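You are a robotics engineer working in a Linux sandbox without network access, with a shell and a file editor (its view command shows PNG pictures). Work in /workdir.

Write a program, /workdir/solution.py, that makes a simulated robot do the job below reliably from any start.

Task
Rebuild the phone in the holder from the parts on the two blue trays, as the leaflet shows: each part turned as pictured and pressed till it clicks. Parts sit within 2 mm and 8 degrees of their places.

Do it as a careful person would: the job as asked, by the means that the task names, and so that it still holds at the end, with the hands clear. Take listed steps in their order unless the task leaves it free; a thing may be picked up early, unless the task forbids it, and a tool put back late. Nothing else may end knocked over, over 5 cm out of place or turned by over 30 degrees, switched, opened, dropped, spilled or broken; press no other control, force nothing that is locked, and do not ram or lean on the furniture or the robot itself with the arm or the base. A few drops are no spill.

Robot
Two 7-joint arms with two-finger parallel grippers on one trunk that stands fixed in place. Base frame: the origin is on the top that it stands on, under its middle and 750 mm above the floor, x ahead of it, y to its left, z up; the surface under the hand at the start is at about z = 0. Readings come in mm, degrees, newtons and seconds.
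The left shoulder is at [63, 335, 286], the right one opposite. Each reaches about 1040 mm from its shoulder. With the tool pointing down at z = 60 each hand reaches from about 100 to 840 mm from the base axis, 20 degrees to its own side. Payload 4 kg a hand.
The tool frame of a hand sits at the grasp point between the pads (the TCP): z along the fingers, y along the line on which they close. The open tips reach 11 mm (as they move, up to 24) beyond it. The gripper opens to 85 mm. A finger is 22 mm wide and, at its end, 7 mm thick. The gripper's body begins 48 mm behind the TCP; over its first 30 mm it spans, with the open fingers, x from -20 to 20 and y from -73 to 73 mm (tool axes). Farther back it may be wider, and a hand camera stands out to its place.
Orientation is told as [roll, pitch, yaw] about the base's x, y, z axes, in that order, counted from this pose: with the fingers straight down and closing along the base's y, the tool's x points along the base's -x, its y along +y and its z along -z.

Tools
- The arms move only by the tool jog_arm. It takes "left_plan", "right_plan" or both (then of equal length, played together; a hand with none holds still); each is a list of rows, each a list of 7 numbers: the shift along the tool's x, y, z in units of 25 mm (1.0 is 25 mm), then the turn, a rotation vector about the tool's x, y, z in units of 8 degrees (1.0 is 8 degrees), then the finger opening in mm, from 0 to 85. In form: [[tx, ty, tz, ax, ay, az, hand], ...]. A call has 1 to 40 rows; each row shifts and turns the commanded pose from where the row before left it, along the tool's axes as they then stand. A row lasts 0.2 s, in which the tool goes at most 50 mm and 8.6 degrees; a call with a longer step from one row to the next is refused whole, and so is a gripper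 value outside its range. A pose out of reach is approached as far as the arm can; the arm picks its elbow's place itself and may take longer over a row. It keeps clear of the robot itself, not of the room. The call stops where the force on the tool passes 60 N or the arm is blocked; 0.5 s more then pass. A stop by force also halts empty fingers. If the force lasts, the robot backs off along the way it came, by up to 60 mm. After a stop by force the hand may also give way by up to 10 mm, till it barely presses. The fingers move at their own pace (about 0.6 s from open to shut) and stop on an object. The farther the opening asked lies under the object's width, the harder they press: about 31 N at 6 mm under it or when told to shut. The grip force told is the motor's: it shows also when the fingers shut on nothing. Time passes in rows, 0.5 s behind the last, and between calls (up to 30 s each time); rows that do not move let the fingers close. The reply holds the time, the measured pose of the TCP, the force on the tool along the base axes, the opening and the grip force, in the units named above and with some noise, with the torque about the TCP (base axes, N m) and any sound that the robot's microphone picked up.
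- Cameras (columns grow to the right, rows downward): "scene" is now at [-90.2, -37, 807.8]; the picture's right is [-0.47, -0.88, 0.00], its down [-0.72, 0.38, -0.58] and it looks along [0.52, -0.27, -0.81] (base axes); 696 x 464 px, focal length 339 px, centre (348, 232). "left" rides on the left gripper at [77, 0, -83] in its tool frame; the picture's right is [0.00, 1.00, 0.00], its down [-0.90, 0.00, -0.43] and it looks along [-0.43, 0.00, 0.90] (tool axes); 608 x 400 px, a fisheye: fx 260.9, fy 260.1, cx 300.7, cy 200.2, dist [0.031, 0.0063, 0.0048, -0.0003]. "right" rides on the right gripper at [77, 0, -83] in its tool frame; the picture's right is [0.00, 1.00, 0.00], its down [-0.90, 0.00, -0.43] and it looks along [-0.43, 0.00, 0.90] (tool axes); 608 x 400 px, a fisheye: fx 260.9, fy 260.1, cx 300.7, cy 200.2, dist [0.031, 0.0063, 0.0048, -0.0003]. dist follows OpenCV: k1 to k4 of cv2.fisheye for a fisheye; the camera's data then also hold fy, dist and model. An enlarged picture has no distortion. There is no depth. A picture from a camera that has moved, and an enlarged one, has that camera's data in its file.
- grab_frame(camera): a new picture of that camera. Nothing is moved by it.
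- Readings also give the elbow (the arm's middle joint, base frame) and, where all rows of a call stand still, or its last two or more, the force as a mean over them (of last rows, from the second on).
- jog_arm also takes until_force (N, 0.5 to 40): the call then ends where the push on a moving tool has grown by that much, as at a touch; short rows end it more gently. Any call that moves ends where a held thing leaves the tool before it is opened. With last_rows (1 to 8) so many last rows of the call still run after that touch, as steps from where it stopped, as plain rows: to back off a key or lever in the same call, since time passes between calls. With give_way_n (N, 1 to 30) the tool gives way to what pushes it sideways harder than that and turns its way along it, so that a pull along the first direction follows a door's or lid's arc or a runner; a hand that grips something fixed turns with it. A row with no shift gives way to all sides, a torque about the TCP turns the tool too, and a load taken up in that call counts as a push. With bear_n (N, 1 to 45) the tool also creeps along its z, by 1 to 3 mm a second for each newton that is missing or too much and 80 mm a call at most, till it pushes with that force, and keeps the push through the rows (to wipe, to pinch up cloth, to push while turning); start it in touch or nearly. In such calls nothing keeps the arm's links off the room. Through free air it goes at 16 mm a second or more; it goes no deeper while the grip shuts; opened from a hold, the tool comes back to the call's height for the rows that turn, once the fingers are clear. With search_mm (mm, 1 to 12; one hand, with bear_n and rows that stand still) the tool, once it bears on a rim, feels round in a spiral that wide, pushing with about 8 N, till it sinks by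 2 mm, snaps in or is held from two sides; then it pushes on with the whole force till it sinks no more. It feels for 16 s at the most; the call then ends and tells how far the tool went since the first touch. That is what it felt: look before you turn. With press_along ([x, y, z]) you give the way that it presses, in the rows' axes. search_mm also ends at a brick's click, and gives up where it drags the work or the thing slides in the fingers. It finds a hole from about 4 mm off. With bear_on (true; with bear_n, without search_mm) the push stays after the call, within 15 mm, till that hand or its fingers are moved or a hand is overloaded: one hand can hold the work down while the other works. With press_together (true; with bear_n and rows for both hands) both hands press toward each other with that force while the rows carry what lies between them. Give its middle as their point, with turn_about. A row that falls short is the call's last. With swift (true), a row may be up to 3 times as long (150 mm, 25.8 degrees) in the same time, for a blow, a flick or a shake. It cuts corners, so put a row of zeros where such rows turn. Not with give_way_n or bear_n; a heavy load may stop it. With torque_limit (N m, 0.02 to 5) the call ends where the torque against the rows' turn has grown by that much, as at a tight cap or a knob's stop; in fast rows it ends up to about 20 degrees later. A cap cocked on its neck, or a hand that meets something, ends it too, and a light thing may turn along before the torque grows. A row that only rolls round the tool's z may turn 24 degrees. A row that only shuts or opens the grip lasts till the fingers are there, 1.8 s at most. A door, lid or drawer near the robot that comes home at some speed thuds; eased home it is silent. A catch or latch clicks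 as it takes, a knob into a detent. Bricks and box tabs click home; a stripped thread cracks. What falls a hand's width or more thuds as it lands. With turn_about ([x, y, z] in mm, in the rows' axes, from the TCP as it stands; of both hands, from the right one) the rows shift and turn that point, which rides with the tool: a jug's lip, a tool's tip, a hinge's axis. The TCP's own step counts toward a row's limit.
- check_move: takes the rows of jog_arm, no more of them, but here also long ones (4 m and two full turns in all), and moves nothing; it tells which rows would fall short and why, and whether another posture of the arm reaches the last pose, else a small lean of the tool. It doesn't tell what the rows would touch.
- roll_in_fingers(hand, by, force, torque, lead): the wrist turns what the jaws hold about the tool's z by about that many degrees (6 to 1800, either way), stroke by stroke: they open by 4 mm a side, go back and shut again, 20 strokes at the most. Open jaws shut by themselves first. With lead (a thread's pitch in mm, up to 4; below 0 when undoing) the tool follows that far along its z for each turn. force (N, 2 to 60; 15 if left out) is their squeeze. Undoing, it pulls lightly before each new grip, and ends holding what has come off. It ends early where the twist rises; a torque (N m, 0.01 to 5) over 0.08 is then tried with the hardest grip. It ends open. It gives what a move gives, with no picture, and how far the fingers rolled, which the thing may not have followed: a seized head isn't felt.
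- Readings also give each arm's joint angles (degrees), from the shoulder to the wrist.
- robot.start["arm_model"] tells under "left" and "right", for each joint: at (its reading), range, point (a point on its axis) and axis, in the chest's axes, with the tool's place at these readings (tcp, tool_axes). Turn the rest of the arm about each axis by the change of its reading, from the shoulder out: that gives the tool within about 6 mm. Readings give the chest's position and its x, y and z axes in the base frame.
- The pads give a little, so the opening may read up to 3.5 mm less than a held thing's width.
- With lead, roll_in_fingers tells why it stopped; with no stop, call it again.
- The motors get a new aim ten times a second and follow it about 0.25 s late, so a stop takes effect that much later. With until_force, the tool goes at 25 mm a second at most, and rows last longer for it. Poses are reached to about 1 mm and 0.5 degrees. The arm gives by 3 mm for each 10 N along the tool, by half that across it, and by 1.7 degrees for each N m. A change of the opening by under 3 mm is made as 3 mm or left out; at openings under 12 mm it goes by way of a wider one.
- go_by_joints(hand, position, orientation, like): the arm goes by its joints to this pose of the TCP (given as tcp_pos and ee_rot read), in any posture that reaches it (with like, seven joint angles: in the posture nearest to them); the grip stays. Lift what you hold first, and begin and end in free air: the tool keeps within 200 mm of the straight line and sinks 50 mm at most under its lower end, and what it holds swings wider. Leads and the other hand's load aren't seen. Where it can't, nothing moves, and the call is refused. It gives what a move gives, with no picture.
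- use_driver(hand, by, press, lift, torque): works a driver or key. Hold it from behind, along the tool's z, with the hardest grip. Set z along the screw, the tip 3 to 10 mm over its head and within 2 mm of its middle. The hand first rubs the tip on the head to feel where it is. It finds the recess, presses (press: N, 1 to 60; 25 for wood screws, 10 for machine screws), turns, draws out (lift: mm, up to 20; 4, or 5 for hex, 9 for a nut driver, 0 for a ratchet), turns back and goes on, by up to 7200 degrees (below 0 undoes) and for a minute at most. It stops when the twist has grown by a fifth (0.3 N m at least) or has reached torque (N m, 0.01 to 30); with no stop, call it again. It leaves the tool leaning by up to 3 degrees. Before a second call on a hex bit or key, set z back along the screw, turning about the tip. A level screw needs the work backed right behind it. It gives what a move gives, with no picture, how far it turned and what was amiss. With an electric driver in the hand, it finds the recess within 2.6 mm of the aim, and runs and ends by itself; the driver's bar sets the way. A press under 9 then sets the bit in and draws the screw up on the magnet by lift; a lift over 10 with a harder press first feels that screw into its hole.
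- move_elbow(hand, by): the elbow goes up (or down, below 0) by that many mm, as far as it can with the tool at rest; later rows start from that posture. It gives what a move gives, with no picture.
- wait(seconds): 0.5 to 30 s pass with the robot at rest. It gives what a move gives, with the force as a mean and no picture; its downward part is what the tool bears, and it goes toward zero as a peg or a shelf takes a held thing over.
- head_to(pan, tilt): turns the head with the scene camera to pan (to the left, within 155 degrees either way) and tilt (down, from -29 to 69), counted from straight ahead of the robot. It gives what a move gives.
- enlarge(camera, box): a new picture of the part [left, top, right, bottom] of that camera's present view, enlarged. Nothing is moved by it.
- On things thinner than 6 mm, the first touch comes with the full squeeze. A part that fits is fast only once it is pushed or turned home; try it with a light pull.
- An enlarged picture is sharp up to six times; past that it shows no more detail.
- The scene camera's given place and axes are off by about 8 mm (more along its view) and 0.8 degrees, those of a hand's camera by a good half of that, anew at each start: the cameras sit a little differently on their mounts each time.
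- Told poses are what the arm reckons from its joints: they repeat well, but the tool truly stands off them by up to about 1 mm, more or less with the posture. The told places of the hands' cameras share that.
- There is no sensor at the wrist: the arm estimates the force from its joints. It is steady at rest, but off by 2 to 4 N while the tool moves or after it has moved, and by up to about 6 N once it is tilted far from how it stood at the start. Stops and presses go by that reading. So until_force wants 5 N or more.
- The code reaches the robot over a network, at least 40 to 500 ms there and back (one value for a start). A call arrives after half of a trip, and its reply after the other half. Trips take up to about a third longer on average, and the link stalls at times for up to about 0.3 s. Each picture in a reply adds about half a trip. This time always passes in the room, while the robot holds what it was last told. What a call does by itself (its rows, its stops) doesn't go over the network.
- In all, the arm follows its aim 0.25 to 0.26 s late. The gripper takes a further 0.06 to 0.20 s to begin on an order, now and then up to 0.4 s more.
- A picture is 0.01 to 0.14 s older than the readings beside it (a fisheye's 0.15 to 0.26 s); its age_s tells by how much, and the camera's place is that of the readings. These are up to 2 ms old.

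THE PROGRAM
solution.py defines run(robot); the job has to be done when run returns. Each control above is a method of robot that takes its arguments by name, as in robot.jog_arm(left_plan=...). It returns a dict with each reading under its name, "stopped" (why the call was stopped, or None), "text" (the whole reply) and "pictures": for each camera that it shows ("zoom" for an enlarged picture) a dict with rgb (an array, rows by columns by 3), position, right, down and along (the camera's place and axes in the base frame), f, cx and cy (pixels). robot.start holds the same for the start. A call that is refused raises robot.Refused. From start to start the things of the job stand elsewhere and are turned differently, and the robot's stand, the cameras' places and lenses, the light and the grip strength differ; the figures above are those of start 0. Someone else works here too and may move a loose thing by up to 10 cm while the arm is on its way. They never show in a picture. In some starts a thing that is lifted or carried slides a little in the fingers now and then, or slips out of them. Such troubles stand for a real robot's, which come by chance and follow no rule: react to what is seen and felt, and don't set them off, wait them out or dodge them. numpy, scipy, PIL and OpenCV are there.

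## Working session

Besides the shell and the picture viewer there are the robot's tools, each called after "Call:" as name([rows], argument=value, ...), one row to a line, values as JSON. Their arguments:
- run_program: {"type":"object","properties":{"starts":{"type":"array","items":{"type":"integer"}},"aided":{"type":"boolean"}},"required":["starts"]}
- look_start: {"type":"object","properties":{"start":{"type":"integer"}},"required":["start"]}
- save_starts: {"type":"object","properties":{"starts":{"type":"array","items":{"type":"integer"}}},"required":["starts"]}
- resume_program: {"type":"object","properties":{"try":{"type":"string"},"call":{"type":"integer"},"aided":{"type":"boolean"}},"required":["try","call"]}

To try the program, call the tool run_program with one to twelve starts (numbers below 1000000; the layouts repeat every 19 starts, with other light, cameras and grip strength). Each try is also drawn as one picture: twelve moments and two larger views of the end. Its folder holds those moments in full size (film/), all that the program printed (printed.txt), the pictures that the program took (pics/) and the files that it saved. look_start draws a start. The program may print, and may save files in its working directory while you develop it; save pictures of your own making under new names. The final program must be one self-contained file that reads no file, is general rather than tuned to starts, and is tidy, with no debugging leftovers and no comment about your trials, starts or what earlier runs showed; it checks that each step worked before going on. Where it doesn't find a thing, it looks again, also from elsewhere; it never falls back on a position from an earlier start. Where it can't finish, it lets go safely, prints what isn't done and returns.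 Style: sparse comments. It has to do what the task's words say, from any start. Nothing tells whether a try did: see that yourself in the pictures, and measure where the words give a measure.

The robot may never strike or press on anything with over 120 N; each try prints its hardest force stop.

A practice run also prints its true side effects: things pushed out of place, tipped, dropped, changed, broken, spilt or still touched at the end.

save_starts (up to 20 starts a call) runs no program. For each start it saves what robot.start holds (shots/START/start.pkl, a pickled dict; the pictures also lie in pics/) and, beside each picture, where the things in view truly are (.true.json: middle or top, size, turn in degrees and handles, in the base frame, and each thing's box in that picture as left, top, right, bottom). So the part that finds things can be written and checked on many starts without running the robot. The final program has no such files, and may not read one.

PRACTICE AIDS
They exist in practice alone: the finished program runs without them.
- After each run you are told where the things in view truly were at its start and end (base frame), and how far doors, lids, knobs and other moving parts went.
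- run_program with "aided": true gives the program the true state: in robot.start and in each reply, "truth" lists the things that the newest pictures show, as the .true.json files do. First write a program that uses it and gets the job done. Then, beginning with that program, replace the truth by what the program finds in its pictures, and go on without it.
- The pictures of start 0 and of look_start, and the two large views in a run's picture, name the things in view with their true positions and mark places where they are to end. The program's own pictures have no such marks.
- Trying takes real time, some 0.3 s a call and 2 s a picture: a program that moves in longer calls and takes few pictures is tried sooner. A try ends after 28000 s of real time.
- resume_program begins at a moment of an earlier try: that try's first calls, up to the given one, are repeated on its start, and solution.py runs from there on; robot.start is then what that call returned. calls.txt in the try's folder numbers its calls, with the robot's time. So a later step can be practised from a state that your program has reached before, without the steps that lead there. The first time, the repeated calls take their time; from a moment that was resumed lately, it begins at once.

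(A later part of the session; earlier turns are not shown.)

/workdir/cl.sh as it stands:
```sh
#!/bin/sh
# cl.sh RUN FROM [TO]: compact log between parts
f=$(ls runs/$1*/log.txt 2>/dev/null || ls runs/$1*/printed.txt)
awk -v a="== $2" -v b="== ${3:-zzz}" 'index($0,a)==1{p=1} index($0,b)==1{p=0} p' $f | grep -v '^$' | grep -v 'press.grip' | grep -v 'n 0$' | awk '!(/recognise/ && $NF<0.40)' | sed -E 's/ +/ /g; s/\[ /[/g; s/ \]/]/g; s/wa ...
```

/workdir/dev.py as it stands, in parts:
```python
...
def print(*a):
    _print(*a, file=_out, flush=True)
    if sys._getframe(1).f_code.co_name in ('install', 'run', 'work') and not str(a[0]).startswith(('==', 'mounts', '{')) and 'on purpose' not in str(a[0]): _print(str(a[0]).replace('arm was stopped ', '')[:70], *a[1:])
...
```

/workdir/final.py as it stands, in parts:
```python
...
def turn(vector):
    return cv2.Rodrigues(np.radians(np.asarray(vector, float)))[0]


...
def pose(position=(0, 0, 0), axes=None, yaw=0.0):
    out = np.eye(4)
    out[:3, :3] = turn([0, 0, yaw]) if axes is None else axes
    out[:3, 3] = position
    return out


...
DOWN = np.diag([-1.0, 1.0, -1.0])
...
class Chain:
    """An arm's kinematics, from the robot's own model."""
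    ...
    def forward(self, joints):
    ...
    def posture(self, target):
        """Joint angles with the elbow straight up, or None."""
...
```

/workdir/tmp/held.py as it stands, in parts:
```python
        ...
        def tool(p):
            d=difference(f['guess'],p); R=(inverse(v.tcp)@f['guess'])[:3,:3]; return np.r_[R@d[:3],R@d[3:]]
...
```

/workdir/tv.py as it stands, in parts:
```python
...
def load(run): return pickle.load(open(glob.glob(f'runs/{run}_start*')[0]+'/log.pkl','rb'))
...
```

```bash
cd /workdir
cat tmp/plan.py | head -70; cat > tmp/w1.py <<'E'
import pickle, sys, numpy as np
sys.path.insert(0,'/workdir')
from final import *
np.set_printoptions(precision=1, suppress=True, linewidth=200)
for s in (9,104,123,142):
    st = pickle.load(open(f'/workdir/shots/{s}/start.pkl','rb'))
    print(s, st['right_tcp_pos'], st['right_joint angles'], st['right_elbow'], st['left_joint angles'])
    c = Chain(st,'right')
    look = pose((325,-50-330,330), turn([0,0,180])@DOWN)
    q1 = c.posture(look); q0=np.array(st['right_joint angles'])
    print('  like', q1)
    for t in np.linspace(0,1,7):
        q=q0+t*(q1-q0); tool,pts,_=c.forward(q)
        print('   ',round(t,2), 'elbow',pts[3],'wrist',pts[5],'tool',tool[:3,3])
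E
python tmp/w1.py
```

```text
import pickle,json,sys,time
exec(open('final.py').read()); np.set_printoptions(precision=0,suppress=True,linewidth=200)
H=pickle.load(open('tmp/holders.pkl','rb'))
def truth(k):
    T={}
    for c in ('scene','left','right'):
        for t in json.load(open(f'shots/{k%19}/pics/000_{c}.true.json'))['things']: T[t['name']]=t
    return T
def seg(p,q):
    return np.linspace(p,q,12)
def body(arm,q):
    T,P,_=arm.chain.forward(q); return np.vstack([seg(P[1]*[1,1,0],P[1]),seg(P[1],P[3]),seg(P[3],P[5]),seg(P[5],apply(T,[0,0,-40])),apply(T,[[60,0,-90],[0,40,-50],[0,-40,-50]])])
class R:
    class Refused(Exception): pass
    def __init__(s,k): s.start=pickle.load(open(f'shots/{k}/start.pkl','rb')); s.q={a:np.array(s.start[f'{a}_joint angles']) for a in ('left','right')}; s.swings=0; s.gap=1e9; s.mast=1e9; s.ey=1e9
    def grab_frame(s,camera): return s.start
    def rep(s):
        r={'stopped':None,'text':''}
        for a in s.job.arms:
            T=a.chain.forward(s.q[a.side])[0]; r.update({f'{a.side}_tcp_pos':T[:3,3],f'{a.side}_ee_rot':Rotation.from_matrix(T[:3,:3]@DOWN).as_euler('xyz',degrees=True),f'{a.side}_joint angles':s.q[a.side],f'{a.side}_gripper_width':a.opening})
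        return r
    def check(s):
        A,B=(body(a,s.q[a.side]) for a in s.job.arms); s.gap=min(s.gap,np.linalg.norm(A[:,None]-B,axis=2).min()); s.mast=min(s.mast,np.hypot(*np.vstack([A,B])[:,:2].T).min()); s.ey=min(s.ey,B[12:,1].min())
    def go_by_joints(s,hand,position,orientation,like):
        q0=s.q[hand]; s.swings+=1
        for t in np.linspace(0,1,8):
            s.q[hand]=q0+t*(np.array(like)-q0)
            if s.swings>2: s.check()
        return s.rep()
    def jog_arm(s,**kw):
        a=[a for a in s.job.arms if a.side+'_plan' in kw][0]; T=a.sent
        for row in kw[a.side+'_plan']:
            T=nudged(T,np.array(row[:6])*np.repeat([25,8],3)); q=a.chain.follow(s.q[a.side],T,rounds=6)
            if q is None or (q<a.chain.limits[0]).any() or (q>a.chain.limits[1]).any(): print('LIMIT',q,T[:3,3]); raise Trouble('limit')
            s.q[a.side]=q; s.check()
        return s.rep()

def setup(k):
    r=R(k); b=Bench(); j=r.job=Job(r,b); T=truth(k); b.phone=pose((297,round((H[k][1,3])/50)*50+1,0),yaw=-90) if k!=16 else pose((247,-299,0),yaw=-90)
    j.spread(b.phone)
    for tray in b.trays:
        A=np.array([p.home[1:] for p in tray.parts],float); B=np.array([T[p.name]['centre'][:2] for p in tray.parts],float)
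        yaw=np.median([T[p.name]['yaw'] for p in tray.parts if p.period==360]); Rr=turn([0,0,yaw])[:2,:2]
        tray.move(pose((*(B-A@Rr.T).mean(0),0),yaw=yaw))
    return r,j,b
if __name__=='__main__':
  for k in map(int,sys.argv[1:] or range(19)):
    r,j,b=setup(k); out=[]; t0=time.time()
    while b.todo:
        p=b.todo[0]; n=r.swings
        try:
            if not j.plan_fetch(p): raise Trouble('no fetch')
            g=j.grasp; g.arm=j.arm; g.arm.go(g.on(p.place),g.on(at_height(p.place,CARRY)),g.on(at_height(b.seat(p),CARRY)),g.on(b.seat(p)),g.on(raised(b.seat(p),15))); p.place=b.seat(p); m=r.swings; j.plan_press(p); g2=j.grasp; g2.arm=j.arm
            out.append(f"{g.arm.side[0]}{round(yaw_of(g.tips))}{'/%d'%g.lean if g.lean else ''}{'*'*(m-n)}"+('' if g2.arm is g.arm and np.allclose(g2.tips,g.tips) else f'>{g2.arm.side[0]}{g2.lean}')+'+'*(r.swings-m))
        except Trouble as e: out.append('FAIL:'+p.name+str(e)[-12:])
        b.tick_off()
    print(k,b.phone[:2,3],' '.join(out),f'gap {r.gap:.0f} mast {r.mast:.0f} wall {r.ey-b.phone[1,3]+545:.0f} t {time.time()-t0:.0f}',flush=True)
9 [466.9, -278.5, 282.8] [-40.3, 38.9, -83.4, 91.5, 38.8, 84.6, 134.5] [250.9, -506.1, 616.9] [17.7, 23.5, -21.9, 79.8, 8.7, 78.4, 140.2]
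  like [-11.   -5.2   0.  107.2   0.   78.   10.9]
    0.0 elbow [ 250.8 -506.2  617.2] wrist [ 466.7 -279.   592.2] tool [ 467.  -278.5  282.7]
    0.17 elbow [ 230.  -462.5  647.5] wrist [ 463.7 -265.5  574. ] tool [ 438.5 -299.4  267.4]
    0.33 elbow [ 200.5 -422.3  671.7] wrist [ 454.4 -268.7  568. ] tool [ 411.4 -322.9  266.4]
    0.5 elbow [ 163.5 -387.5  689.7] wrist [ 437.5 -284.6  575. ] tool [ 386.  -344.3  275.7]
    0.67 elbow [ 120.3 -359.5  701.3] wrist [ 411.  -309.9  592.6] tool [ 362.6 -360.9  291.2]
    0.83 elbow [  72.4 -339.5  706.3] wrist [ 373.6 -342.3  616.2] tool [ 342.1 -372.5  309.8]
    1.0 elbow [  21.8 -328.2  704.8] wrist [ 324.9 -380.1  639.5] tool [ 325. -380.  330.]
104 [433.3, -327.6, 312.6] [-127.8, -45.0, -73.9, 93.7, -43.4, 98.6, -128.0] [236.9, -86.1, 579.0] [20.6, 37.6, -21.7, 56.7, 13.0, 87.8, 141.3]
  like [-11.   -5.1   0.  107.2   0.   78.   11. ]
    0.0 elbow [237.  -85.2 579.2] wrist [ 433.  -327.4  622. ] tool [ 433.2 -327.4  312.5]
    0.17 elbow [135.1 -75.1 612.5] wrist [ 357.6 -288.2  675.8] tool [ 393.3 -306.5  368.9]
    0.33 elbow [  47.8 -104.9  641.4] wrist [ 291.8 -292.   707.5] tool [ 353.6 -307.7  404.6]
    0.5 elbow [ -10.3 -162.2  665.5] wrist [ 254.7 -323.6  717. ] tool [ 325.7 -325.6  415.7]
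    0.67 elbow [ -31.9 -230.1  684.3] wrist [ 253.2 -361.   706.1] tool [ 314.2 -349.3  402.9]
    0.83 elbow [ -18.1 -290.5  697.6] wrist [ 281.6 -384.   678.6] tool [ 316.2 -368.8  371.5]
    1.0 elbow [  21.9 -328.1  705.1] wrist [ 325.  -380.2  639.5] tool [ 325. -380.  330.]
123 [528.8, -359.5, 294.8] [30.8, 29.4, 57.0, 81.5, -24.6, 82.1, -153.9] [246.1, -229.1, 650.0] [14.1, 21.7, -24.4, 79.7, 8.9, 80.5, 141.5]
  like [-11.   -5.2   0.  107.2  -0.   78.   11. ]
    0.0 elbow [ 245.8 -228.8  649.8] wrist [ 527.9 -359.9  604.5] tool [ 528.6 -359.8  295. ]
    0.17 elbow [ 221.4 -266.7  669.4] wrist [ 503.  -390.1  603.8] tool [ 494.5 -368.7  295.2]
    0.33 elbow [ 189.3 -297.7  685.1] wrist [ 473.1 -408.4  607.5] tool [ 460.1 -373.1  300.3]
    0.5 elbow [ 151.2 -320.2  696.6] wrist [ 439.3 -415.8  614.9] tool [ 425.7 -375.1  308.4]
    0.67 elbow [ 109.1 -333.1  703.8] wrist [ 402.5 -413.1  624.2] tool [ 391.4 -376.2  317.1]
    0.83 elbow [  65.2 -335.7  706.6] wrist [ 363.9 -400.9  633.3] tool [ 357.7 -377.5  324.7]
    1.0 elbow [  22.  -327.9  704.9] wrist [ 325.  -380.1  639.5] tool [ 325. -380.  330.]
142 [447.1, -310.4, 292.3] [126.2, -37.1, 88.5, 97.3, 37.3, 84.9, 138.1] [217.1, -524.0, 625.0] [18.0, 34.7, -21.8, 55.9, 12.2, 91.4, 144.1]
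  like [-11.   -5.2   0.  107.2  -0.   78.   11. ]
    0.0 elbow [ 216.4 -523.7  625.3] wrist [ 446.5 -310.8  602.2] tool [ 447.3 -310.2  292.7]
    0.17 elbow [ 119.7 -538.2  646.8] wrist [ 383.8 -367.6  654.2] tool [ 417.8 -350.8  347.1]
    0.33 elbow [  38.2 -511.4  665. ] wrist [ 324.8 -383.7  686.6] tool [ 383.5 -372.5  382.9]
    0.5 elbow [ -12.9 -458.4  679.9] wrist [ 289.3 -373.5  698.7] tool [ 355.3 -378.5  396.4]
    0.67 elbow [ -28.1 -398.7  691.6] wrist [ 283.7 -358.3  692.2] tool [ 338.1 -377.5  388.1]
    0.83 elbow [ -12.2 -350.9  699.9] wrist [ 300.8 -357.3  670.7] tool [ 329.7 -377.2  363.2]
    1.0 elbow [  21.8 -328.   704.9] wrist [ 324.9 -380.1  639.5] tool [ 325. -380.  330.]
```

```bash
cd /workdir; ./cl.sh 045_start143 "sim reader" "slim battery" | cut -c1-220 | head -120
```

```text
== sim reader
 grasp ('left', 0, 0, 0, 0, True, 'sim reader') ov 1.25 [77. 35. -4. 106. 4. 39. 103.] 0.2s
 v54 locate d [0.18 0.07 -0.73 -0.22 -0.03 -0.68] z 12.27 s0.66 n 404
538 l take.lower tips [142.39 -101.17 5.03] w 18.7 0.0 STOP 
 v55 take d [-0.15 0.23 0.18 -0.31 0.04 -0.18] z 12.81 s0.80 n 404
543 l take.grip tips [142.32 -101.05 12.4] w 11.9 15.7 
549 l lay.go tips [294.4 -328.14 32.72] w 8.2 0.1 STOP ['stopped in row 20 (left hand): the held thing left the tool']
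sim reader: stopped in row 20 (left hand): the held thing left the tool; trying again
551 l let_go.grip tips [294.4 -328.14 33.01] w 12.9 0.0 
 OFF False [-0.51 -0.21 0.15] level -0.43
SEARCH
 v56 survey d [0.75 0.15 0.13 0. -0.01 0.03] z 0.13 s0.84 n 60
 v56 ph d [0.15 0.01 0.15 0.15 -0.59 -0.07] z -0.27 s0.62 n 4676
 INSPECT [294.46 -328.14] v56 0.34 s180 [295. -332. 19.] t16 | 0.27 s180 [296. -331. 18.] t17 | 0.21 s180 [299. -331. 18.] t16 34.3s
 v58 survey d [-0.08 0.69 -1.36 -0.06 0.08 -0.] z -1.36 s0.81 n 82
 v58 ph d [0.16 0.11 0.26 0.23 -0.46 -0.07] z -0.14 s0.57 n 5146
 INSPECT [295.35 -331.76] v58 0.29 s180 [297. -332. 20.] t9 | 0.23 s180 [302. -331. 19.] t3 | 0.16 s180 [301. -331. 18.] t10 30.3s
 v60 find_trays at [191.64 -168.73 0.28] yaw -95.8 tilt 0.1 s0.93
 v61 find_trays at [199.92 -598.46 0.81] yaw -88.9 tilt 0.5 s0.83
 v62 survey d [-0.3 -0.37 -0.16 0.06 -0.01 0.05] z -0.16 s0.69 n 376
 INSPECT [144.17 -101.6] v62 0.09 s180 [117. -107. 14.] t37 | 0.00 s180 [111. -125. 2.] t16 | -0.04 s180 [140. -101. 5.] t16 34.0s
 v64 survey d [-0.49 -0.47 -0.27 0.08 0.04 -0.] z -0.27 s0.81 n 424
 INSPECT [125.17 -232.12] v64 0.15 s90 [112. -216. 14.] t36 | 0.06 s180 [133. -271. 2.] t16 | -0.05 s90 [140. -223. 12.] t23 29.9s
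 v66 ph d [0.16 -0.1 -0.7 -0.4 -0.46 -0.04] z -1.12 s0.50 n 1883
 INSPECT [230.89 -394.24] v66 0.16 s90 [245. -411. 2.] t26 | 0.08 s180 [246. -410. 6.] t9 | 0.00 s180 [264. -364. 14.] t8 32.2s
 v68 survey d [1.03 -0.39 -0.09 -0.01 0.01 -0.13] z -0.09 s0.88 n 17
 v68 ph d [-0.03 -0.07 0.2 -0.18 0.2 0.04] z -0.21 s0.58 n 4569
 INSPECT [349.46 -328.14] v68 0.12 s180 [335. -368. 19.] t30 | -0.00 s180 [324. -293. -2.] t28 | -0.00 s180 [324. -293. -2.] t28 27.8s
 v70 ph d [-0.07 0.09 0.03 0.13 0.39 0.03] z -0.54 s0.53 n 4906
 INSPECT [321.96 -375.77] v70 0.22 s90 [351. -392. 11.] t9 | 0.22 s90 [334. -392. 13.] t9 | 0.22 s90 [351. -392. 12.] t10 29.1s
 v72 survey d [0.37 -0. 0.08 0. 0.01 -0.02] z 0.08 s0.99 n 15
 v72 ph d [0.1 -0.28 -0.58 -0.33 0.27 -0.14] z -1.16 s0.56 n 3444
 INSPECT [266.96 -375.77] v72 0.25 s180 [236. -397. 1.] t36 | 0.21 s180 [277. -401. 13.] t29 | 0.18 s90 [257. -341. 20.] t31 32.1s
 FOUND s180 [295.35 -331.76 19.87] yaw -89.2 tilt 15.7
 grasp ('right', 1, 0, -38, -4, False, 'sim reader') ov 0.60 [-6. 32. -44. 138. 56. 50. 6.] 10.1s
872 r take.lower tips [295.61 -338.5 23.14] w 31.3 0.5 STOP 
 v74 take d [-3.23 0.74 -0.03 -0.86 0.09 3.13] z 18.85 s0.52 n 215
876 r take.grip tips [295.87 -335.79 23.22] w 25.5 17.7 
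892 r right.lower tips [352.38 -271.65 8.] w 25.5 17.8 
893 r right.grip tips [352.65 -272.11 8.41] w 34.3 0.0 
 RIGHTED (84) [348.85 -265.55 11.68] [-60. 81. -78. 107. 37. 70. 90.] 7.3s
 not located [348.85 -265.55 11.68] yaw -61.2 tilt 0.0
SEARCH
 v75 survey d [0. -0.5 0.06 0. -0. -0.03] z 0.06 s1.00 n 10
 v75 ph d [-0.71 -0.08 0.78 -0.36 0.39 -0.19] z 0.20 s0.62 n 1187
 INSPECT [348.85 -265.55] v75 0.53 s180 [350. -266. 2.] t14 | 0.53 s180 [350. -266. 2.] t14 | 0.53 s180 [350. -266. 2.] t14 48.3s
 FOUND s180 [349.69 -266.35 1.47] yaw -60.0 tilt 13.6
 grasp ('right', 1, 0, -28, 0, False, 'sim reader') ov 2.85 [-3. 27. -3. 128. -21. 35. -41.] 9.9s
944 r take.lower tips [346.1 -259.71 2.82] w 30.9 0.0 STOP 
 v77 take d [3.25 -1.71 0.02 -0.19 0.39 -0.34] z 2.58 s0.67 n 197
948 r take.grip tips [345.83 -262.53 3.24] w 25.8 20.6 
965 r right.lower tips [368.16 -261.06 8.96] w 25.8 20.2 
967 r right.grip tips [368.29 -260.5 9.34] w 34.0 0.0 
 RIGHTED (84) [367.48 -264.86 15.69] [75. 68. 53. 98. -8. 71. -123.] 8.3s
 not located [367.48 -264.86 15.69] yaw -100.0 tilt 0.0
SEARCH
 v78 survey d [-0. -0.02 0. 0. -0. -0.] z 0.00 s0.98 n 11
 v78 ph d [-0.02 0.01 -0.38 -0.05 -0.01 -0.01] z -0.96 s0.81 n 187
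 INSPECT [367.48 -264.86] v78 0.60 s180 [367. -270. 2.] t11 | 0.60 s180 [367. -270. 2.] t11 | 0.59 s180 [367. -270. 2.] t12 44.6s
 FOUND s180 [367.08 -270.16 1.47] yaw -100.8 tilt 10.8
 grasp ('right', 1, -8, -38, 0, False, 'sim reader') ov 1.66 [32. 34. 2. 119. 27. 48. 26.] 8.0s
1019 r take.lower tips [364.51 -284.46 5.61] w 31.3 0.4 STOP 
 v80 take d [1.94 -1.69 0.11 -0.27 0.04 2.24] z 2.77 s0.40 n 215
1023 r take.grip tips [364.28 -284.55 5.44] w 25.8 20.1 
1040 r right.lower tips [346.68 -441.48 8.45] w 25.8 20.3 
1042 r right.grip tips [346.6 -441.97 8.93] w 34.0 0.0 
 RIGHTED (84) [347.95 -434.29 21.55] [-86. 59. -48. 110. 4. 53. 121.] 8.2s
 not located [347.95 -434.29 21.55] yaw 80.7 tilt 0.0
SEARCH
 v81 survey d [-0.16 -1.38 0.16 0.01 -0.01 0.06] z 0.16 s0.96 n 37
 v81 ph d [0.03 0.1 -0.61 0.02 0.01 0.] z -1.18 s0.97 n 240
 INSPECT [347.95 -434.29] v81 0.59 s180 [349. -424. 2.] t8 | 0.59 s180 [349. -424. 2.] t9 | 0.58 s180 [349. -424. 2.] t9 42.3s
 FOUND s180 [349.19 -423.81 1.2] yaw -98.5 tilt 8.0
 grasp ('right', 1, 8, -38, 0, False, 'sim reader') ov 1.74 [-44. 35. -2. 121. -32. 48. -32.] 6.9s
1094 r take.lower tips [351.55 -409.26 6.] w 30.9 0.0 STOP 
 v83 take d [-3.06 -1.77 -0.05 -0.68 0.02 2.9] z 2.23 s0.52 n 215
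1102 r take.grip tips [352.05 -411.56 6.19] w 25.8 17.4 
1120 r right.lower tips [348.75 -256.55 7.88] w 25.8 18.9 
1122 r right.grip tips [348.94 -256.07 8.26] w 34.0 0.0 
 RIGHTED (84) [347.41 -264.11 21.56] [69. 54. 40. 107. 0. 61. -133.] 8.5s
 not located [347.41 -264.11 21.56] yaw 75.3 tilt 0.0
SEARCH
 v84 survey d [-0. -0.26 0.05 0. -0. -0.02] z 0.05 s0.98 n 47
 v84 ph d [0.02 -0.08 0.48 0.02 0.01 0.] z -0.10 s0.73 n 235
 INSPECT [347.41 -264.11] v84 0.62 s180 [347. -271. 1.] t9 | 0.61 s180 [347. -271. 2.] t10 | 0.61 s180 [347. -271. 2.] t10 39.3s
 FOUND s180 [346.74 -271.02 1.37] yaw -99.8 tilt 8.8
 grasp ('right', 1, 0, 38, 0, False, 'sim reader') ov 2.51 [66. 41. 44. 121. -3. 44. -124.] 6.7s
1164 r take.lower tips [345.01 -277.79 6.03] w 31.6 0.0 STOP 
 v86 take d [-0.25 -0.22 -0.34 -0.01 -0.01 0.21] z 1.68 s0.87 n 152
1170 r take.grip tips [345.33 -277.63 6.14] w 25.8 19.7 
1187 r right.lower tips [368.22 -270.03 17.58] w 25.8 19.3 
1189 r right.grip tips [368.06 -270.42 17.94] w 33.7 0.0 
 RIGHTED (84) [367.24 -264.37 23.36] [-33. 44. -9. 117. -37. 55. -23.] 7.8s
 not located [367.24 -264.37 23.36] yaw -81.4 tilt 0.0
SEARCH
 v87 survey d [-0. -0.26 0.05 0. -0. -0.02] z 0.05 s0.99 n 10
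 v87 ph d [0. 0.08 -0.52 -0.01 -0.02 0.03] z -1.10 s0.60 n 186
 INSPECT [367.24 -264.37] v87 0.75 s180 [366. -258. 0.] t3 | 0.40 s180 [364. -257. -2.] t21 | 0.37 s180 [366. -257. -1.] t23 39.4s
 FOUND s180 [365.59 -258.44 0.] yaw -77.8 tilt 0.0
 grasp ('right', 1, -8, -28, 0, False, 'sim reader') ov 1.82 [-18. 32. -9. 126. -34. 39. -38.] 3.3s
1232 r take.lower tips [362.15 -244.11 5.48] w 31.6 0.2 STOP 
 v89 take d [1.31 0.07 -0.51 0.12 -0.4 -0.81] z 0.73 s0.92 n 215
1238 r take.grip tips [362.95 -245.54 5.1] w 25.8 20.5 
1254 r right.lower tips [368.79 -258.96 9.56] w 25.8 20.5 
1256 r right.grip tips [368.89 -258.5 9.94] w 34.0 0.1 
 RIGHTED (84) [367.85 -264.25 24.34] [72. 66. 47. 98. -3. 71. -128.] 7.2s
 not located [367.85 -264.25 24.34] yaw -98.5 tilt 0.0
SEARCH
 v90 survey d [0. -0.09 0.02 0. -0. -0.01] z 0.02 s0.98 n 11
 v90 ph d [-0. 0.03 -0.29 -0.01 -0.01 0.] z -0.87 s0.54 n 186
 INSPECT [367.85 -264.25] v90 0.92 s0 [369. -255. -1.] t1 | 0.92 s0 [369. -255. -1.] t1 | 0.53 s180 [370. -255. -1.] t7 35.4s
 FOUND s0 [369.49 -254.68 0.] yaw -99.1 tilt 0.0
 grasp ('right', 1, 0, 0, 0, False, 'sim reader') ov 1.25 [14. 25. 1. 128. -0. 27. -112.] 2.3s
1303 r take.lower tips [369.59 -254.14 -0.1] w 31.3 0.2 STOP 
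 v92 take d [-0.11 0.24 -0.02 0.34 -0.19 -0.37] z -0.16 s0.76 n 404
1308 r take.grip tips [369.6 -254.6 -0.22] w 25.8 19.8 
1320 r lay.lower tips [143.6 -100.14 12.48] w 25.8 20.2 STOP 
1323 r lay.lower tips [143.39 -100.48 12.48] w 25.8 20.5 STOP 
1325 r lay.grip tips [143.39 -100.58 12.78] w 29.9 0.1 
 grasp ('right', 0, 0, -9, 0, True, 'sim reader') ov 2.06 [37. 23. -28. 138. 6. 24. -75.] 0.2s
```

```bash
cd /workdir; cat lg.py; python lg.py 045_start143 4 56 58 74 75 77 78 81 84 86 87 89 90
```

```text
exec(open('mb.py').read()); exec(open('src/d_arm.py').read())
def logs(run,only=None):
    L=pickle.load(open(glob.glob(f'runs/{run}*')[0]+'/log.pkl','rb')); V=[]
    for i,d in enumerate(L['views']):
        if only is not None and i not in only: V.append(None); continue
        t=d['camera'] if 'camera' in d else nudged(d['told'],d['mount']); v=View(dict(rgb=cv2.imdecode(d['jpg'],1),position=t[:3,3],right=t[:3,0],down=t[:3,1],along=t[:3,2],f=d['focal'][0],cx=d['centre'][0]+.5,cy=d['centre'][1]+.5))
        v.tag,v.tcp,v.width,v.side,v.point=d['tag'],d['tcp'],d['width'],d['side'],d.get('point'); v.screens=[(Shape(fingers(v.width),30),v.tcp@pose((0,0,tip_length(v.width)))@pose(axes=DOWN),.8)]; V.append(v)
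    for f in L['fits']:
      if only is None or f['view'] in only: f['scr']=[(Shape(a,30 if len(a)==6 and a[0][2]==22 else 1.0),b,c) for a,b,c in f['screens']]
    return V,L['fits']
def label(im,t): cv2.putText(im,t,(4,14),0,.45,(0,255,255),1,cv2.LINE_AA); return im
if __name__=='__main__' and len(sys.argv)>2 and sys.argv[0]=='lg.py':
    V,F=logs(sys.argv[1],[int(a.rstrip('pf')) for a in sys.argv[3:]]); c=int(sys.argv[2]); s=1500//c; ims=[]
    for a in sys.argv[3:]:
        i=int(a.rstrip('pf')); v=V[i]; fs=[f for f in F if f['view']==i and (f['who']=='watch_phone')==a.endswith('f')]
        if fs and not a.endswith('p'):
            f=fs[-1] if not any(f['who']=='recognise' for f in fs) else max([f for f in fs if f['who']=='recognise'],key=lambda f:f['share'])
            im=over(v,Shape(f['slabs'],.8),f['place'],s/608,f['scr']) if a.endswith('f') else draw(v,Shape(f['slabs'],.5),f['place'],f['scr'],out=s)
        else: im=np.ascontiguousarray((255*(cv2.resize(v.rgb[::-1,::-1,::-1],(s,s),interpolation=cv2.INTER_AREA)/255.)**.7).astype(np.uint8))
        ims.append(label(im,f'{i} {v.tag}'))
    mont(ims,c,'tmp/a.png')
```

View /workdir/tmp/a.png

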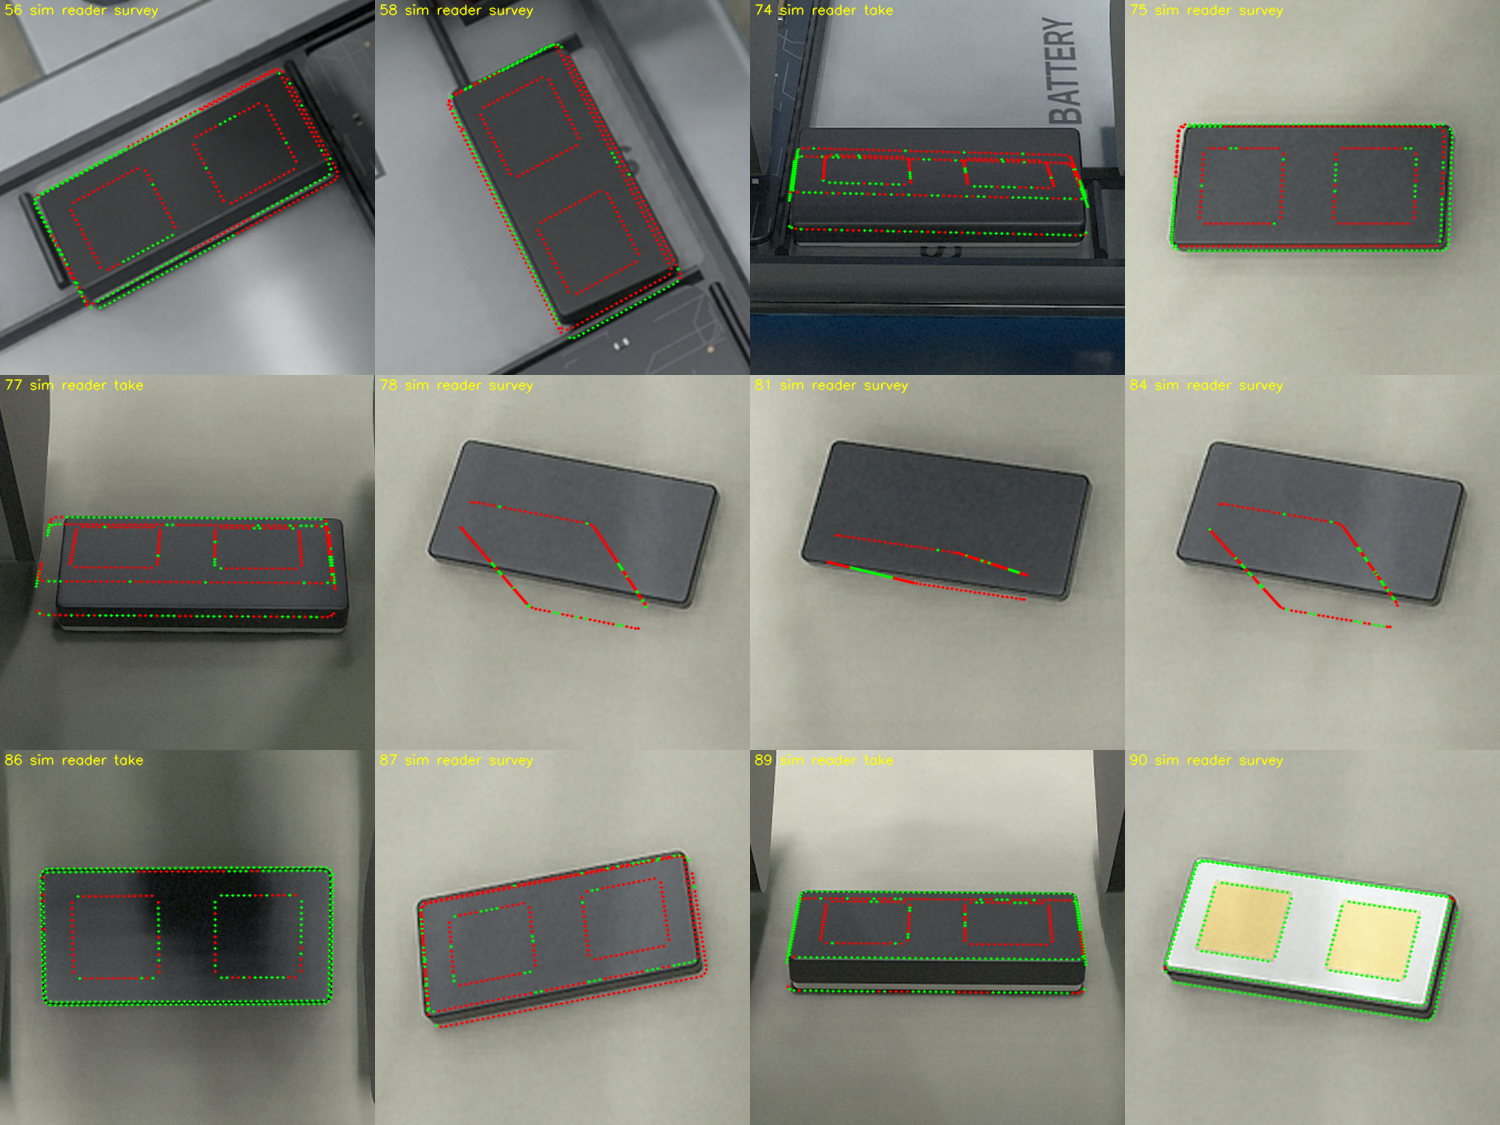

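```bash
cd /workdir; cat src/c_vision.py
```

```text
# Seeing

FAINT = 0.08        # the step in tone that just shows as an edge
EDGE_NOISE = 0.25


class View:
    """A picture with its camera's pose: the told one, unless a better one is known."""

    def __init__(self, picture, camera=None, screens=()):
        self.rgb, self.screens = picture["rgb"], screens
        axes = square_up(np.array([picture["right"], picture["down"], picture["along"]]).T)
        self.camera = pose(picture["position"], axes) if camera is None else camera
        self.focal = np.array([picture["f"], picture.get("fy", picture["f"])])
        self.centre = np.array([picture["cx"], picture["cy"]]) - 0.5
        self.dist = picture["dist"] if picture.get("model") == "fisheye" else None
        self.size = np.array(self.rgb.shape[1::-1])
        self.tone = cv2.GaussianBlur(np.sqrt(self.rgb.astype(np.float32) + 6), (0, 0), 0.9)
        self.fresh = np.ones(self.rgb.shape[:2], np.float32)

    def discount(self, shape, place):
        """Marks a known thing's edges, so that they count little for another's."""
        for pixel in np.rint(Edges(self, shape, place, 0).pixels).astype(int).tolist():
            cv2.circle(self.fresh, pixel, round(0.7 * self.focal[0] / self.camera[2, 3]), 0.3, -1)

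    def project(self, points, camera=None):
        p = apply(inverse(self.camera if camera is None else camera), points)
        if self.dist is None:
            return p[..., :2] / np.maximum(p[..., 2:], 1) * self.focal + self.centre
        radius = np.maximum(np.linalg.norm(p[..., :2], axis=-1, keepdims=True), 1e-9)
        angle = np.arctan2(radius, p[..., 2:])
        bent = angle * (1 + sum(k * angle ** (2 * i + 2) for i, k in enumerate(self.dist)))
        return p[..., :2] / radius * bent * self.focal + self.centre

    def inside(self, pixels, margin=1):
        return ((pixels >= margin) & (pixels <= self.size - 1 - margin)).all(-1)

    def scale(self, point):
        return self.focal[0] / max(apply(inverse(self.camera), point)[2], 1)

    @staticmethod
    def sample(image, pixels):
        pixels = pixels.astype(np.float32)
        return cv2.remap(image, pixels[..., 0], pixels[..., 1], cv2.INTER_LINEAR, borderMode=cv2.BORDER_REPLICATE)

    def grain(self, middle, size, cell):
        """On the level plane through middle: two layers for how the edges run, six for how the colours rise."""
        steps = (np.arange(size) - size // 2) * cell
        x, y = np.meshgrid(middle[0] + steps, middle[1] + steps)
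        pixels = self.project(np.dstack([x, y, np.full_like(x, middle[2])]))
        blur = 0.4 * cell * self.scale(middle)
        image = self.sample(cv2.GaussianBlur(self.tone, (0, 0), blur) if blur > 0.6 else self.tone, pixels)
        gx, gy = (cv2.Sobel(image, cv2.CV_32F, *order, scale=1 / 8) for order in ((1, 0), (0, 1)))
        energy = (gx * gx + gy * gy).sum(2)
        valid = cv2.erode(self.inside(pixels).astype(np.uint8), np.ones((5, 5)))
        weight = valid * np.sqrt(self.sample(self.fresh, pixels) / (energy + cv2.blur(energy, (7, 7)) + FAINT ** 2))
        gx, gy = gx * weight[..., None], gy * weight[..., None]
        layers = np.dstack([(gx * gx - gy * gy).sum(2), 2 * (gx * gy).sum(2), gx, gy])
        return cv2.GaussianBlur(layers, (0, 0), 0.6).transpose(2, 0, 1)


class Shape:
    """Points round a thing's slabs. It shows their outlines; if wired, also their creases and upright edges."""

    def __init__(self, slabs, spacing=0.8, colours=(), wired=False, frame=np.eye(4)):
        self.slabs, self.spacing, self.wired, self.frame = np.array(slabs, float), spacing, wired, frame
        rows = []
        for index, (x, y, w, h, corner, low, high, fillet) in enumerate(self.slabs):
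            core = np.array([w / 2 - corner, h / 2 - corner])
            for quarter, signs in enumerate(((1, 1), (-1, 1), (-1, -1), (1, -1))):
                normal = np.round([np.cos(quarter * np.pi / 2), np.sin(quarter * np.pi / 2)])
                half = core[1 - quarter % 2] - (0 if corner else 0.3)
                count = int(round(2 * half / spacing)) if half > 0.4 else 0
                for along in (np.arange(count) + 0.5) / max(count, 1) * 2 * half - half:
                    point = normal * [w / 2, h / 2] + along * normal[::-1]
                    rows.append([x + point[0], y + point[1], *normal, low, high, fillet, index])
                count = int(round(corner * np.pi / 2 / spacing))
                for angle in (quarter + (np.arange(count) + 0.5) / max(count, 1)) * np.pi / 2:
                    normal = np.array([np.cos(angle), np.sin(angle)])
                    point = core * signs + corner * normal
                    rows.append([x + point[0], y + point[1], *normal, low, high, fillet, index])
        rows = np.array(rows)
        self.xy, self.normal, self.low, self.high, self.fillet = rows[:, :2], rows[:, 2:4], *rows[:, 4:7].T
        self.slab = rows[:, 7].astype(int)
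        self.radius = np.linalg.norm(self.xy, axis=1).max()
        self.level = np.median(apply(frame, np.c_[self.xy, self.high if frame[2, 2] > 0 else self.low])[:, 2])
        self.contrast = np.zeros((2, len(rows), 3))
        if colours:
            tones = np.sqrt(np.array([(np.nan,) * 3] + [PALETTE[colour] for colour in colours]) + 6)
            for below, nearness in enumerate((100 + self.slabs[:, 6], 100 - self.slabs[:, 5])):
                outside, inside = (np.c_[np.ones(len(rows)), (self.distance(self.xy + way * self.normal) < 0)
                                         * (nearness + np.arange(len(slabs)) / 1000)].argmax(1) for way in (0.2, -0.2))
                step = np.nan_to_num(tones[outside] - tones[inside]) * (1 - 2 * below)
                self.contrast[below] = step / (np.linalg.norm(step, axis=1, keepdims=True) + 1e-6)

    def edges(self, eye):
        """What shows from eye: points, their tangents, and the colour steps across them."""
        eye = apply(inverse(self.frame), eye)
        outward, upward = ((eye[:2] - self.xy) * self.normal).sum(1), eye[2] - self.high
        near, above, below = outward > 0, upward > 0, eye[2] < self.low
        thick = self.high - self.low
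        creased = near & self.wired & (thick > 2)
        upper = np.where(thick > 0.05, (near != above) | creased, above)
        lower = (thick > 0.05) & ((near != below) | creased)
        slant = np.where(near == above, 0.7, np.abs([upward, outward]) / np.hypot(outward, upward))
        inset, sunk = self.fillet * (1 - slant)
        points = [np.c_[self.xy - inset[:, None] * self.normal, self.high - sunk][upper],
                  np.c_[self.xy, self.low][lower]]
        source = np.r_[np.flatnonzero(upper), np.flatnonzero(lower)]
        tangents = np.c_[self.normal[source, ::-1] * [-1, 1], np.zeros(len(source))]
        contrast = (self.contrast[0] * above[:, None] + self.contrast[1] * below[:, None])[source]
        if self.wired:
            body = np.flatnonzero(self.slab == 0)
            for index in body[near[body] != np.roll(near[body], 1)]:
                heights = np.arange(self.low[index] + 0.3, self.high[index] - 0.3, self.spacing)
                points.append(np.c_[np.tile(self.xy[index], (len(heights), 1)), heights])
                source = np.r_[source, np.full(len(heights), index)]
        points, extra = np.vstack(points), len(source) - len(tangents)
        tangents, contrast = np.r_[tangents, np.tile([0, 0, 1], (extra, 1))], np.r_[contrast, np.zeros((extra, 3))]
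        seen = ~self.hides(points, eye, -0.05, self.slab[source])
        return apply(self.frame, points[seen]), tangents[seen] @ self.frame[:3, :3].T, contrast[seen]

    def template(self, axes, eye, top, size, cell):
        """The edges as View.grain would show them, turned by axes about the point top."""
        points, tangents, contrast = self.edges(eye @ axes + top)
        flatten = np.c_[np.eye(2), -eye[:2] / eye[2]] @ axes
        column, row = np.rint(flatten @ (points - top).T / cell).astype(int) % size
        x, y = flatten @ tangents.T
        length = np.hypot(x, y) + 1e-6
        course = np.array([y * y - x * x, -2 * x * y]) / length ** 2
        weight = 1 - 0.8 * self.wired * np.average(course, axis=1, weights=length) @ course
        weight /= weight @ length
        layers = [*course * length]
        if contrast.any():
            layers += [*1.5 * contrast.T * y, *-1.5 * contrast.T * x]
        template = [np.bincount(row * size + column, layer * weight, size * size) for layer in layers]
        return np.array(template, np.float32).reshape(-1, size, size)

    def distance(self, points):
        """From each point to each slab, seen from above."""
        middle, half, corner = self.slabs[:, :2], self.slabs[:, 2:4] / 2, self.slabs[:, 4]
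        beyond = np.abs(points[:, None, :2] - middle) - half + corner[:, None]
        return np.linalg.norm(beyond.clip(0), axis=2) + beyond.max(2).clip(None, 0) - corner

    def height(self, points, margin):
        """The top of the highest slab within margin of each point."""
        return np.where(self.distance(points) < margin, self.slabs[:, 6], -np.inf).max(1)

    def hides(self, points, eye, grow=0.0, own=None):
        """Which points lie behind one of the solid slabs; own names the slab that each point is on."""
        hidden = np.zeros(len(points), bool)
        for index, (x, y, w, h, corner, low, high, fillet) in enumerate(self.slabs):
            if high - low > 0.3:
                half = np.array([w, h]) / 2 + grow - 0.2 * corner
                ends = np.array([[*([x, y] - half), low], [*([x, y] + half), high + grow - 0.3 * fillet]])
                with np.errstate(divide="ignore", invalid="ignore"):
                    hits = (ends[:, None] - points) / (eye - points)
                behind = hits.min(0).max(1).clip(1e-3) < hits.max(0).min(1)
                hidden |= behind if own is None else behind & (own != index)
        return hidden


class Edges:
    """The brightness and colour steps across a shape's outlines in one view."""

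    def __init__(self, view, shape, place, reach, screens=()):
        eye = view.camera[:3, 3]
        points, tangents, contrast = shape.edges(apply(inverse(place), eye))
        pixels = view.project(apply(place, points))
        seen = view.inside(pixels, 4)
        for screen, screen_place, grow in (*view.screens, *screens):
            back = inverse(screen_place)
            seen &= ~screen.hides(apply(back @ place, points), apply(back, eye), grow)
        self.view, self.points, self.pixels = view, points[seen], pixels[seen]
        self.scale = view.scale(place[:3, 3])
        self.count = int(seen.sum())
        if not self.count:
            return
        along = (view.project(apply(place, self.points + 0.1 * tangents[seen])) - self.pixels) / (0.1 * self.scale)
        self.length = np.linalg.norm(along, axis=1) + 1e-6
        along /= self.length[:, None]
        self.across = along[:, ::-1] * [-1, 1]
        self.span = int(reach * self.scale) + 3
        steps = np.arange(-self.span - 1, self.span + 2)
        grid = self.pixels[:, None] + steps[:, None] * self.across[:, None]
        side = max(1.0, 0.2 * self.scale)
        profile = sum(view.sample(view.tone, grid + k * side * along[:, None]) for k in (-1, 0, 1)) / 3
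        step, self.coloured = (profile[:, 2:] - profile[:, :-2]) / 2, contrast[seen].any(1)
        self.step = np.where(self.coloured[:, None], (step * contrast[seen, None]).sum(2).clip(0),
                             np.linalg.norm(step, axis=2))

    def shift(self, place, camera=None):
        """How far each point moves across its outline, in pixels."""
        return ((self.view.project(apply(place, self.points), camera) - self.pixels) * self.across).sum(1)

    def slope(self, place):
        here = self.shift(place)
        return np.array([self.shift(nudged(place, 0.01 * unit)) - here for unit in np.eye(6)]).T / 0.01

    def nearest(self, expected, window):
        """The best step near each expected offset, and how clear it is."""
        step = self.step
        offsets = np.arange(1, step.shape[1] - 1) - self.span
        peak = (step[:, 1:-1] >= step[:, :-2]) & (step[:, 1:-1] > step[:, 2:])
        closeness = np.exp(-0.5 * ((offsets - expected[:, None]) / window) ** 2)
        best = np.argmax(peak * np.sqrt(step[:, 1:-1]) * closeness, axis=1)
        rows = np.arange(self.count)
        a, b, c = step[rows, best], step[rows, best + 1], step[rows, best + 2]
        found = offsets[best] + np.clip((a - c) / np.minimum(2 * (a - 2 * b + c), -1e-6), -0.5, 0.5)
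        return found, peak[rows, best] * b ** 2 / (b ** 2 + FAINT ** 2)


@dataclass
class Sighting:
    place: np.ndarray
    share: float    # of its edges that the pictures bear out
    count: int
    merit: float = 0.0


def share(sighting):
    return sighting.share


def rank(find):
    return find[0]


def vote(edge_sets, shape, place, reach, swing):
    """The shift and turn in the thing's own plane that puts most of its outline on steps."""
    cell = max(0.2, 1.2 / max(e.scale for e in edge_sets), reach / 12)
    shifts = np.arange(-int(reach / cell), int(reach / cell) + 1) * cell
    angle = np.degrees(cell / shape.radius)
    yaws = np.arange(-int(swing / angle), int(swing / angle) + 1) * angle
    grid = np.stack(np.meshgrid(shifts, shifts, yaws), -1).reshape(-1, 3)
    score = np.zeros(len(grid))
    for e in edge_sets:
        some = slice(None, None, 1 + e.count // 300)
        strength = e.step[some] / (e.step[some] + 2 * FAINT)
        strength = cv2.GaussianBlur(strength, (0, 1), max(0.5, 0.4 * cell * e.scale))
        strength -= 0.7 * cv2.GaussianBlur(strength, (0, 1), max(3, 2 * cell * e.scale))
        index = np.rint(grid @ e.slope(place)[some][:, [0, 1, 5]].T).astype(int) + e.span
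        score += strength[np.arange(len(strength)), index.clip(0, 2 * e.span)].sum(1) * some.step
    x, y, yaw = grid[np.argmax(score)]
    return nudged(place, [x, y, 0, 0, 0, yaw])


def fit(views, shape, guess, doubt, reach=0.0, swing=0.0, screens=(), windows=(0.5, 0.3, 0.2)):
    """Refines a pose. doubt is the spread allowed round the guess along and about each of its axes."""
    def edges(at, width):
        return [e for e in (Edges(v, shape, at, width, screens) for v in views) if e.count]

    place = guess
    while reach > 0.4:
        sets = edges(place, 1.5 * reach + np.radians(swing) * shape.radius)
        if sets:
            place = vote(sets, shape, place, reach, swing)
        reach, swing = (reach / 4, swing / 3) if reach > 2 else (0, 0)
    for window in windows:
        sets = edges(place, 2 * window)
        if not sets:
            return Sighting(place, 0.0, 0)
        for _ in range(4):
            matrix = np.diag(1 / np.square(doubt))
            pull = -matrix @ difference(guess, place)
            agreement = []
            for e in sets:
                width = max(window * e.scale, 5 * window)
                here = e.shift(place)
                found, clear = e.nearest(here, width)
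                miss = found - here
                agreement.append(clear * np.clip(1 - (miss / (1.5 * width)) ** 2, 0, 1) ** 2)
                slope = e.slope(place)
                weight = agreement[-1] / (EDGE_NOISE * max(e.scale, 5)) ** 2
                matrix += slope.T * weight @ slope
                pull += slope.T @ (weight * miss)
            place = nudged(place, np.linalg.solve(matrix, pull))
    return judged(place, sets, agreement)


def judged(place, sets, agreement):
    """The merit of a find rests on its weakest side and on its coloured marks as well."""
    agreement = np.concatenate([a * e.view.sample(e.view.fresh, e.pixels[None])[0] for a, e in zip(agreement, sets)])
    length = np.concatenate([e.length for e in sets])
    marks = length * np.concatenate([e.coloured for e in sets])
    outward = np.vstack([e.across * np.sign(((e.pixels - e.pixels.mean(0)) * e.across).sum(1))[:, None] for e in sets])
    sides = (np.array([turn([0, 0, angle])[0, :2] for angle in range(0, 360, 30)]) @ outward.T).clip(0) ** 6 * length
    overall, weakest = np.average(agreement, weights=length), (sides @ agreement / (sides.sum(1) + 1)).min()
    merit = (overall + weakest) / 2 + 0.4 * marks @ (agreement - 0.4) / (marks.sum() + 10)
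    return Sighting(place, overall, len(length), merit)


def candidates(views, shape, middle, reach, attitudes, count=1, depth=0.0, cell=None):
    """Poses within reach of middle where the edges run as the shape's do. Two views tell the height as well."""
    cell = cell or float(np.clip(shape.radius / 18, 0.8 / views[0].scale(middle), 2))
    top = np.array([0, 0, shape.level])
    margin, cells = int(shape.radius / cell) + 3, int(reach / cell)
    size = next_fast_len(2 * (margin + cells) + 1, real=True)
    inner = slice(size // 2 - cells, size // 2 + cells + 1)
    spectra = [rfft2(view.grain(middle + top, size, cell)) for view in views]
    eyes = [view.camera[:3, 3] - middle - top for view in views]
    parallax = eyes[0][:2] / eyes[0][2] - eyes[-1][:2] / eyes[-1][2]
    rises = np.linspace(-depth, depth, 41)
    shifts = np.rint(np.outer(rises, parallax) / cell).astype(int)
    span = np.abs(shifts).max()
    line = np.zeros((2 * span + 1, 2 * span + 1), np.uint8)
    line[span + shifts[:, 1], span + shifts[:, 0]] = 1
    line = cv2.dilate(np.pad(line, 1), cv2.getStructuringElement(cv2.MORPH_CROSS, (3, 3))) if depth else line

    def scores(axes):
        templates = (rfft2(shape.template(axes, eye, top, size, cell)).conj() for eye in eyes)
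        return [irfft2((t * spectrum[:len(t)]).sum(0), (size, size)) for t, spectrum in zip(templates, spectra)]

    best = np.full((2 * cells + 1,) * 2, -1.0, np.float32)
    best_turn = np.zeros(best.shape, int)
    for index, axes in enumerate(attitudes):
        maps = scores(axes)
        score = (maps[0] + cv2.dilate(maps[-1], line))[inner, inner] / 2
        best_turn[score > best] = index
        best = np.maximum(best, score)
    found = []
    for _ in range(count):
        row, column = np.unravel_index(np.argmax(best), best.shape)
        axes = attitudes[best_turn[row, column]]
        along = (shifts + [column, row] + inner.start).clip(0, size - 1)
        rise = rises[np.argmax(scores(axes)[-1][along[:, 1], along[:, 0]])]
        spot = np.r_[(np.array([column, row]) - cells) * cell, 0]
        spot += (eyes[0] - spot) * rise / eyes[0][2]
        found.append((float(best[row, column]), pose(middle + top + spot - axes @ top, axes)))
        cv2.circle(best, (int(column), int(row)), margin // 3, -1, -1)
    return found


def turns(yaws, steepest=0.0, step=1.0):
    """Each of the yaws at each tilt up to the steepest."""
    steps = np.arange(-int(steepest / step), int(steepest / step) + 1) * step
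    tilts = [turn([x, y, 0]) for x in steps for y in steps if np.hypot(x, y) <= steepest]
    return [tilt @ turn([0, 0, yaw]) for tilt in tilts for yaw in yaws]


def recognise(views, aspect, spot, reach):
    """Where a part may lie in this aspect, however it leans: poses with their merits, the best first."""
    shape, period = aspect.whole, aspect.period
    steepest = min(31 if aspect.swing else 46, np.degrees(np.arctan(14 / aspect.size.min())) + 9)
    leaning = turns(np.arange(0, period or 1, 7.5), steepest, 11 if steepest < 30 else 15)
    level = turns(np.arange(0, period or 1, 3))
    slight = turns((-4, -2, 0, 2, 4) if period else [0], 12, 4)

    def fitted(guess):
        """The two views may be a little at odds, so each judges the fit by itself."""
        place = fit(views, shape, guess, aspect.doubt(3, 3, 3, 8, 8, 5), windows=(1, 0.7, 0.5, 0.3)).place
        each = [fit([view], shape, place, aspect.doubt(1, 1, 1, 2, 2, 1), 1.3) for view in views]
        middle = np.mean([seen.place[:3, 3] for seen in each], 0)
        return np.mean([seen.merit for seen in each]), pose(middle, place[:3, :3])

    found, cell = [], max(0.4, shape.radius / 36)
    for _, place in (*candidates(views, shape, spot, reach, leaning, 4, 15, 2.25 * cell),
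                     *candidates(views, shape, spot, reach, level, 1, 15, 1.5 * cell)):
        near = [place[:3, :3] @ nudge for nudge in slight]
        found.append(fitted(candidates(views, shape, place[:3, 3], 3 + shape.radius / 13, near, 1, 5, cell)[0][1]))
    found.sort(key=rank, reverse=True)
    top, angle = pose((0, 0, aspect.top)), min(9, 250 / shape.radius)
    for size in (1, 0.5) * int(found[0][0] > 0.25):
        steps = np.vstack([np.eye(6)[2:5], -np.eye(6)[2:5]]) * size * [0, 0, 3, angle, angle, 0]
        guesses = [levelled(found[0][1] @ top), *(nudged(found[0][1] @ top, step) for step in steps)]
        found[0] = max(found[0], *(fitted(guess @ inverse(top)) for guess in guesses), key=rank)
    return found
```

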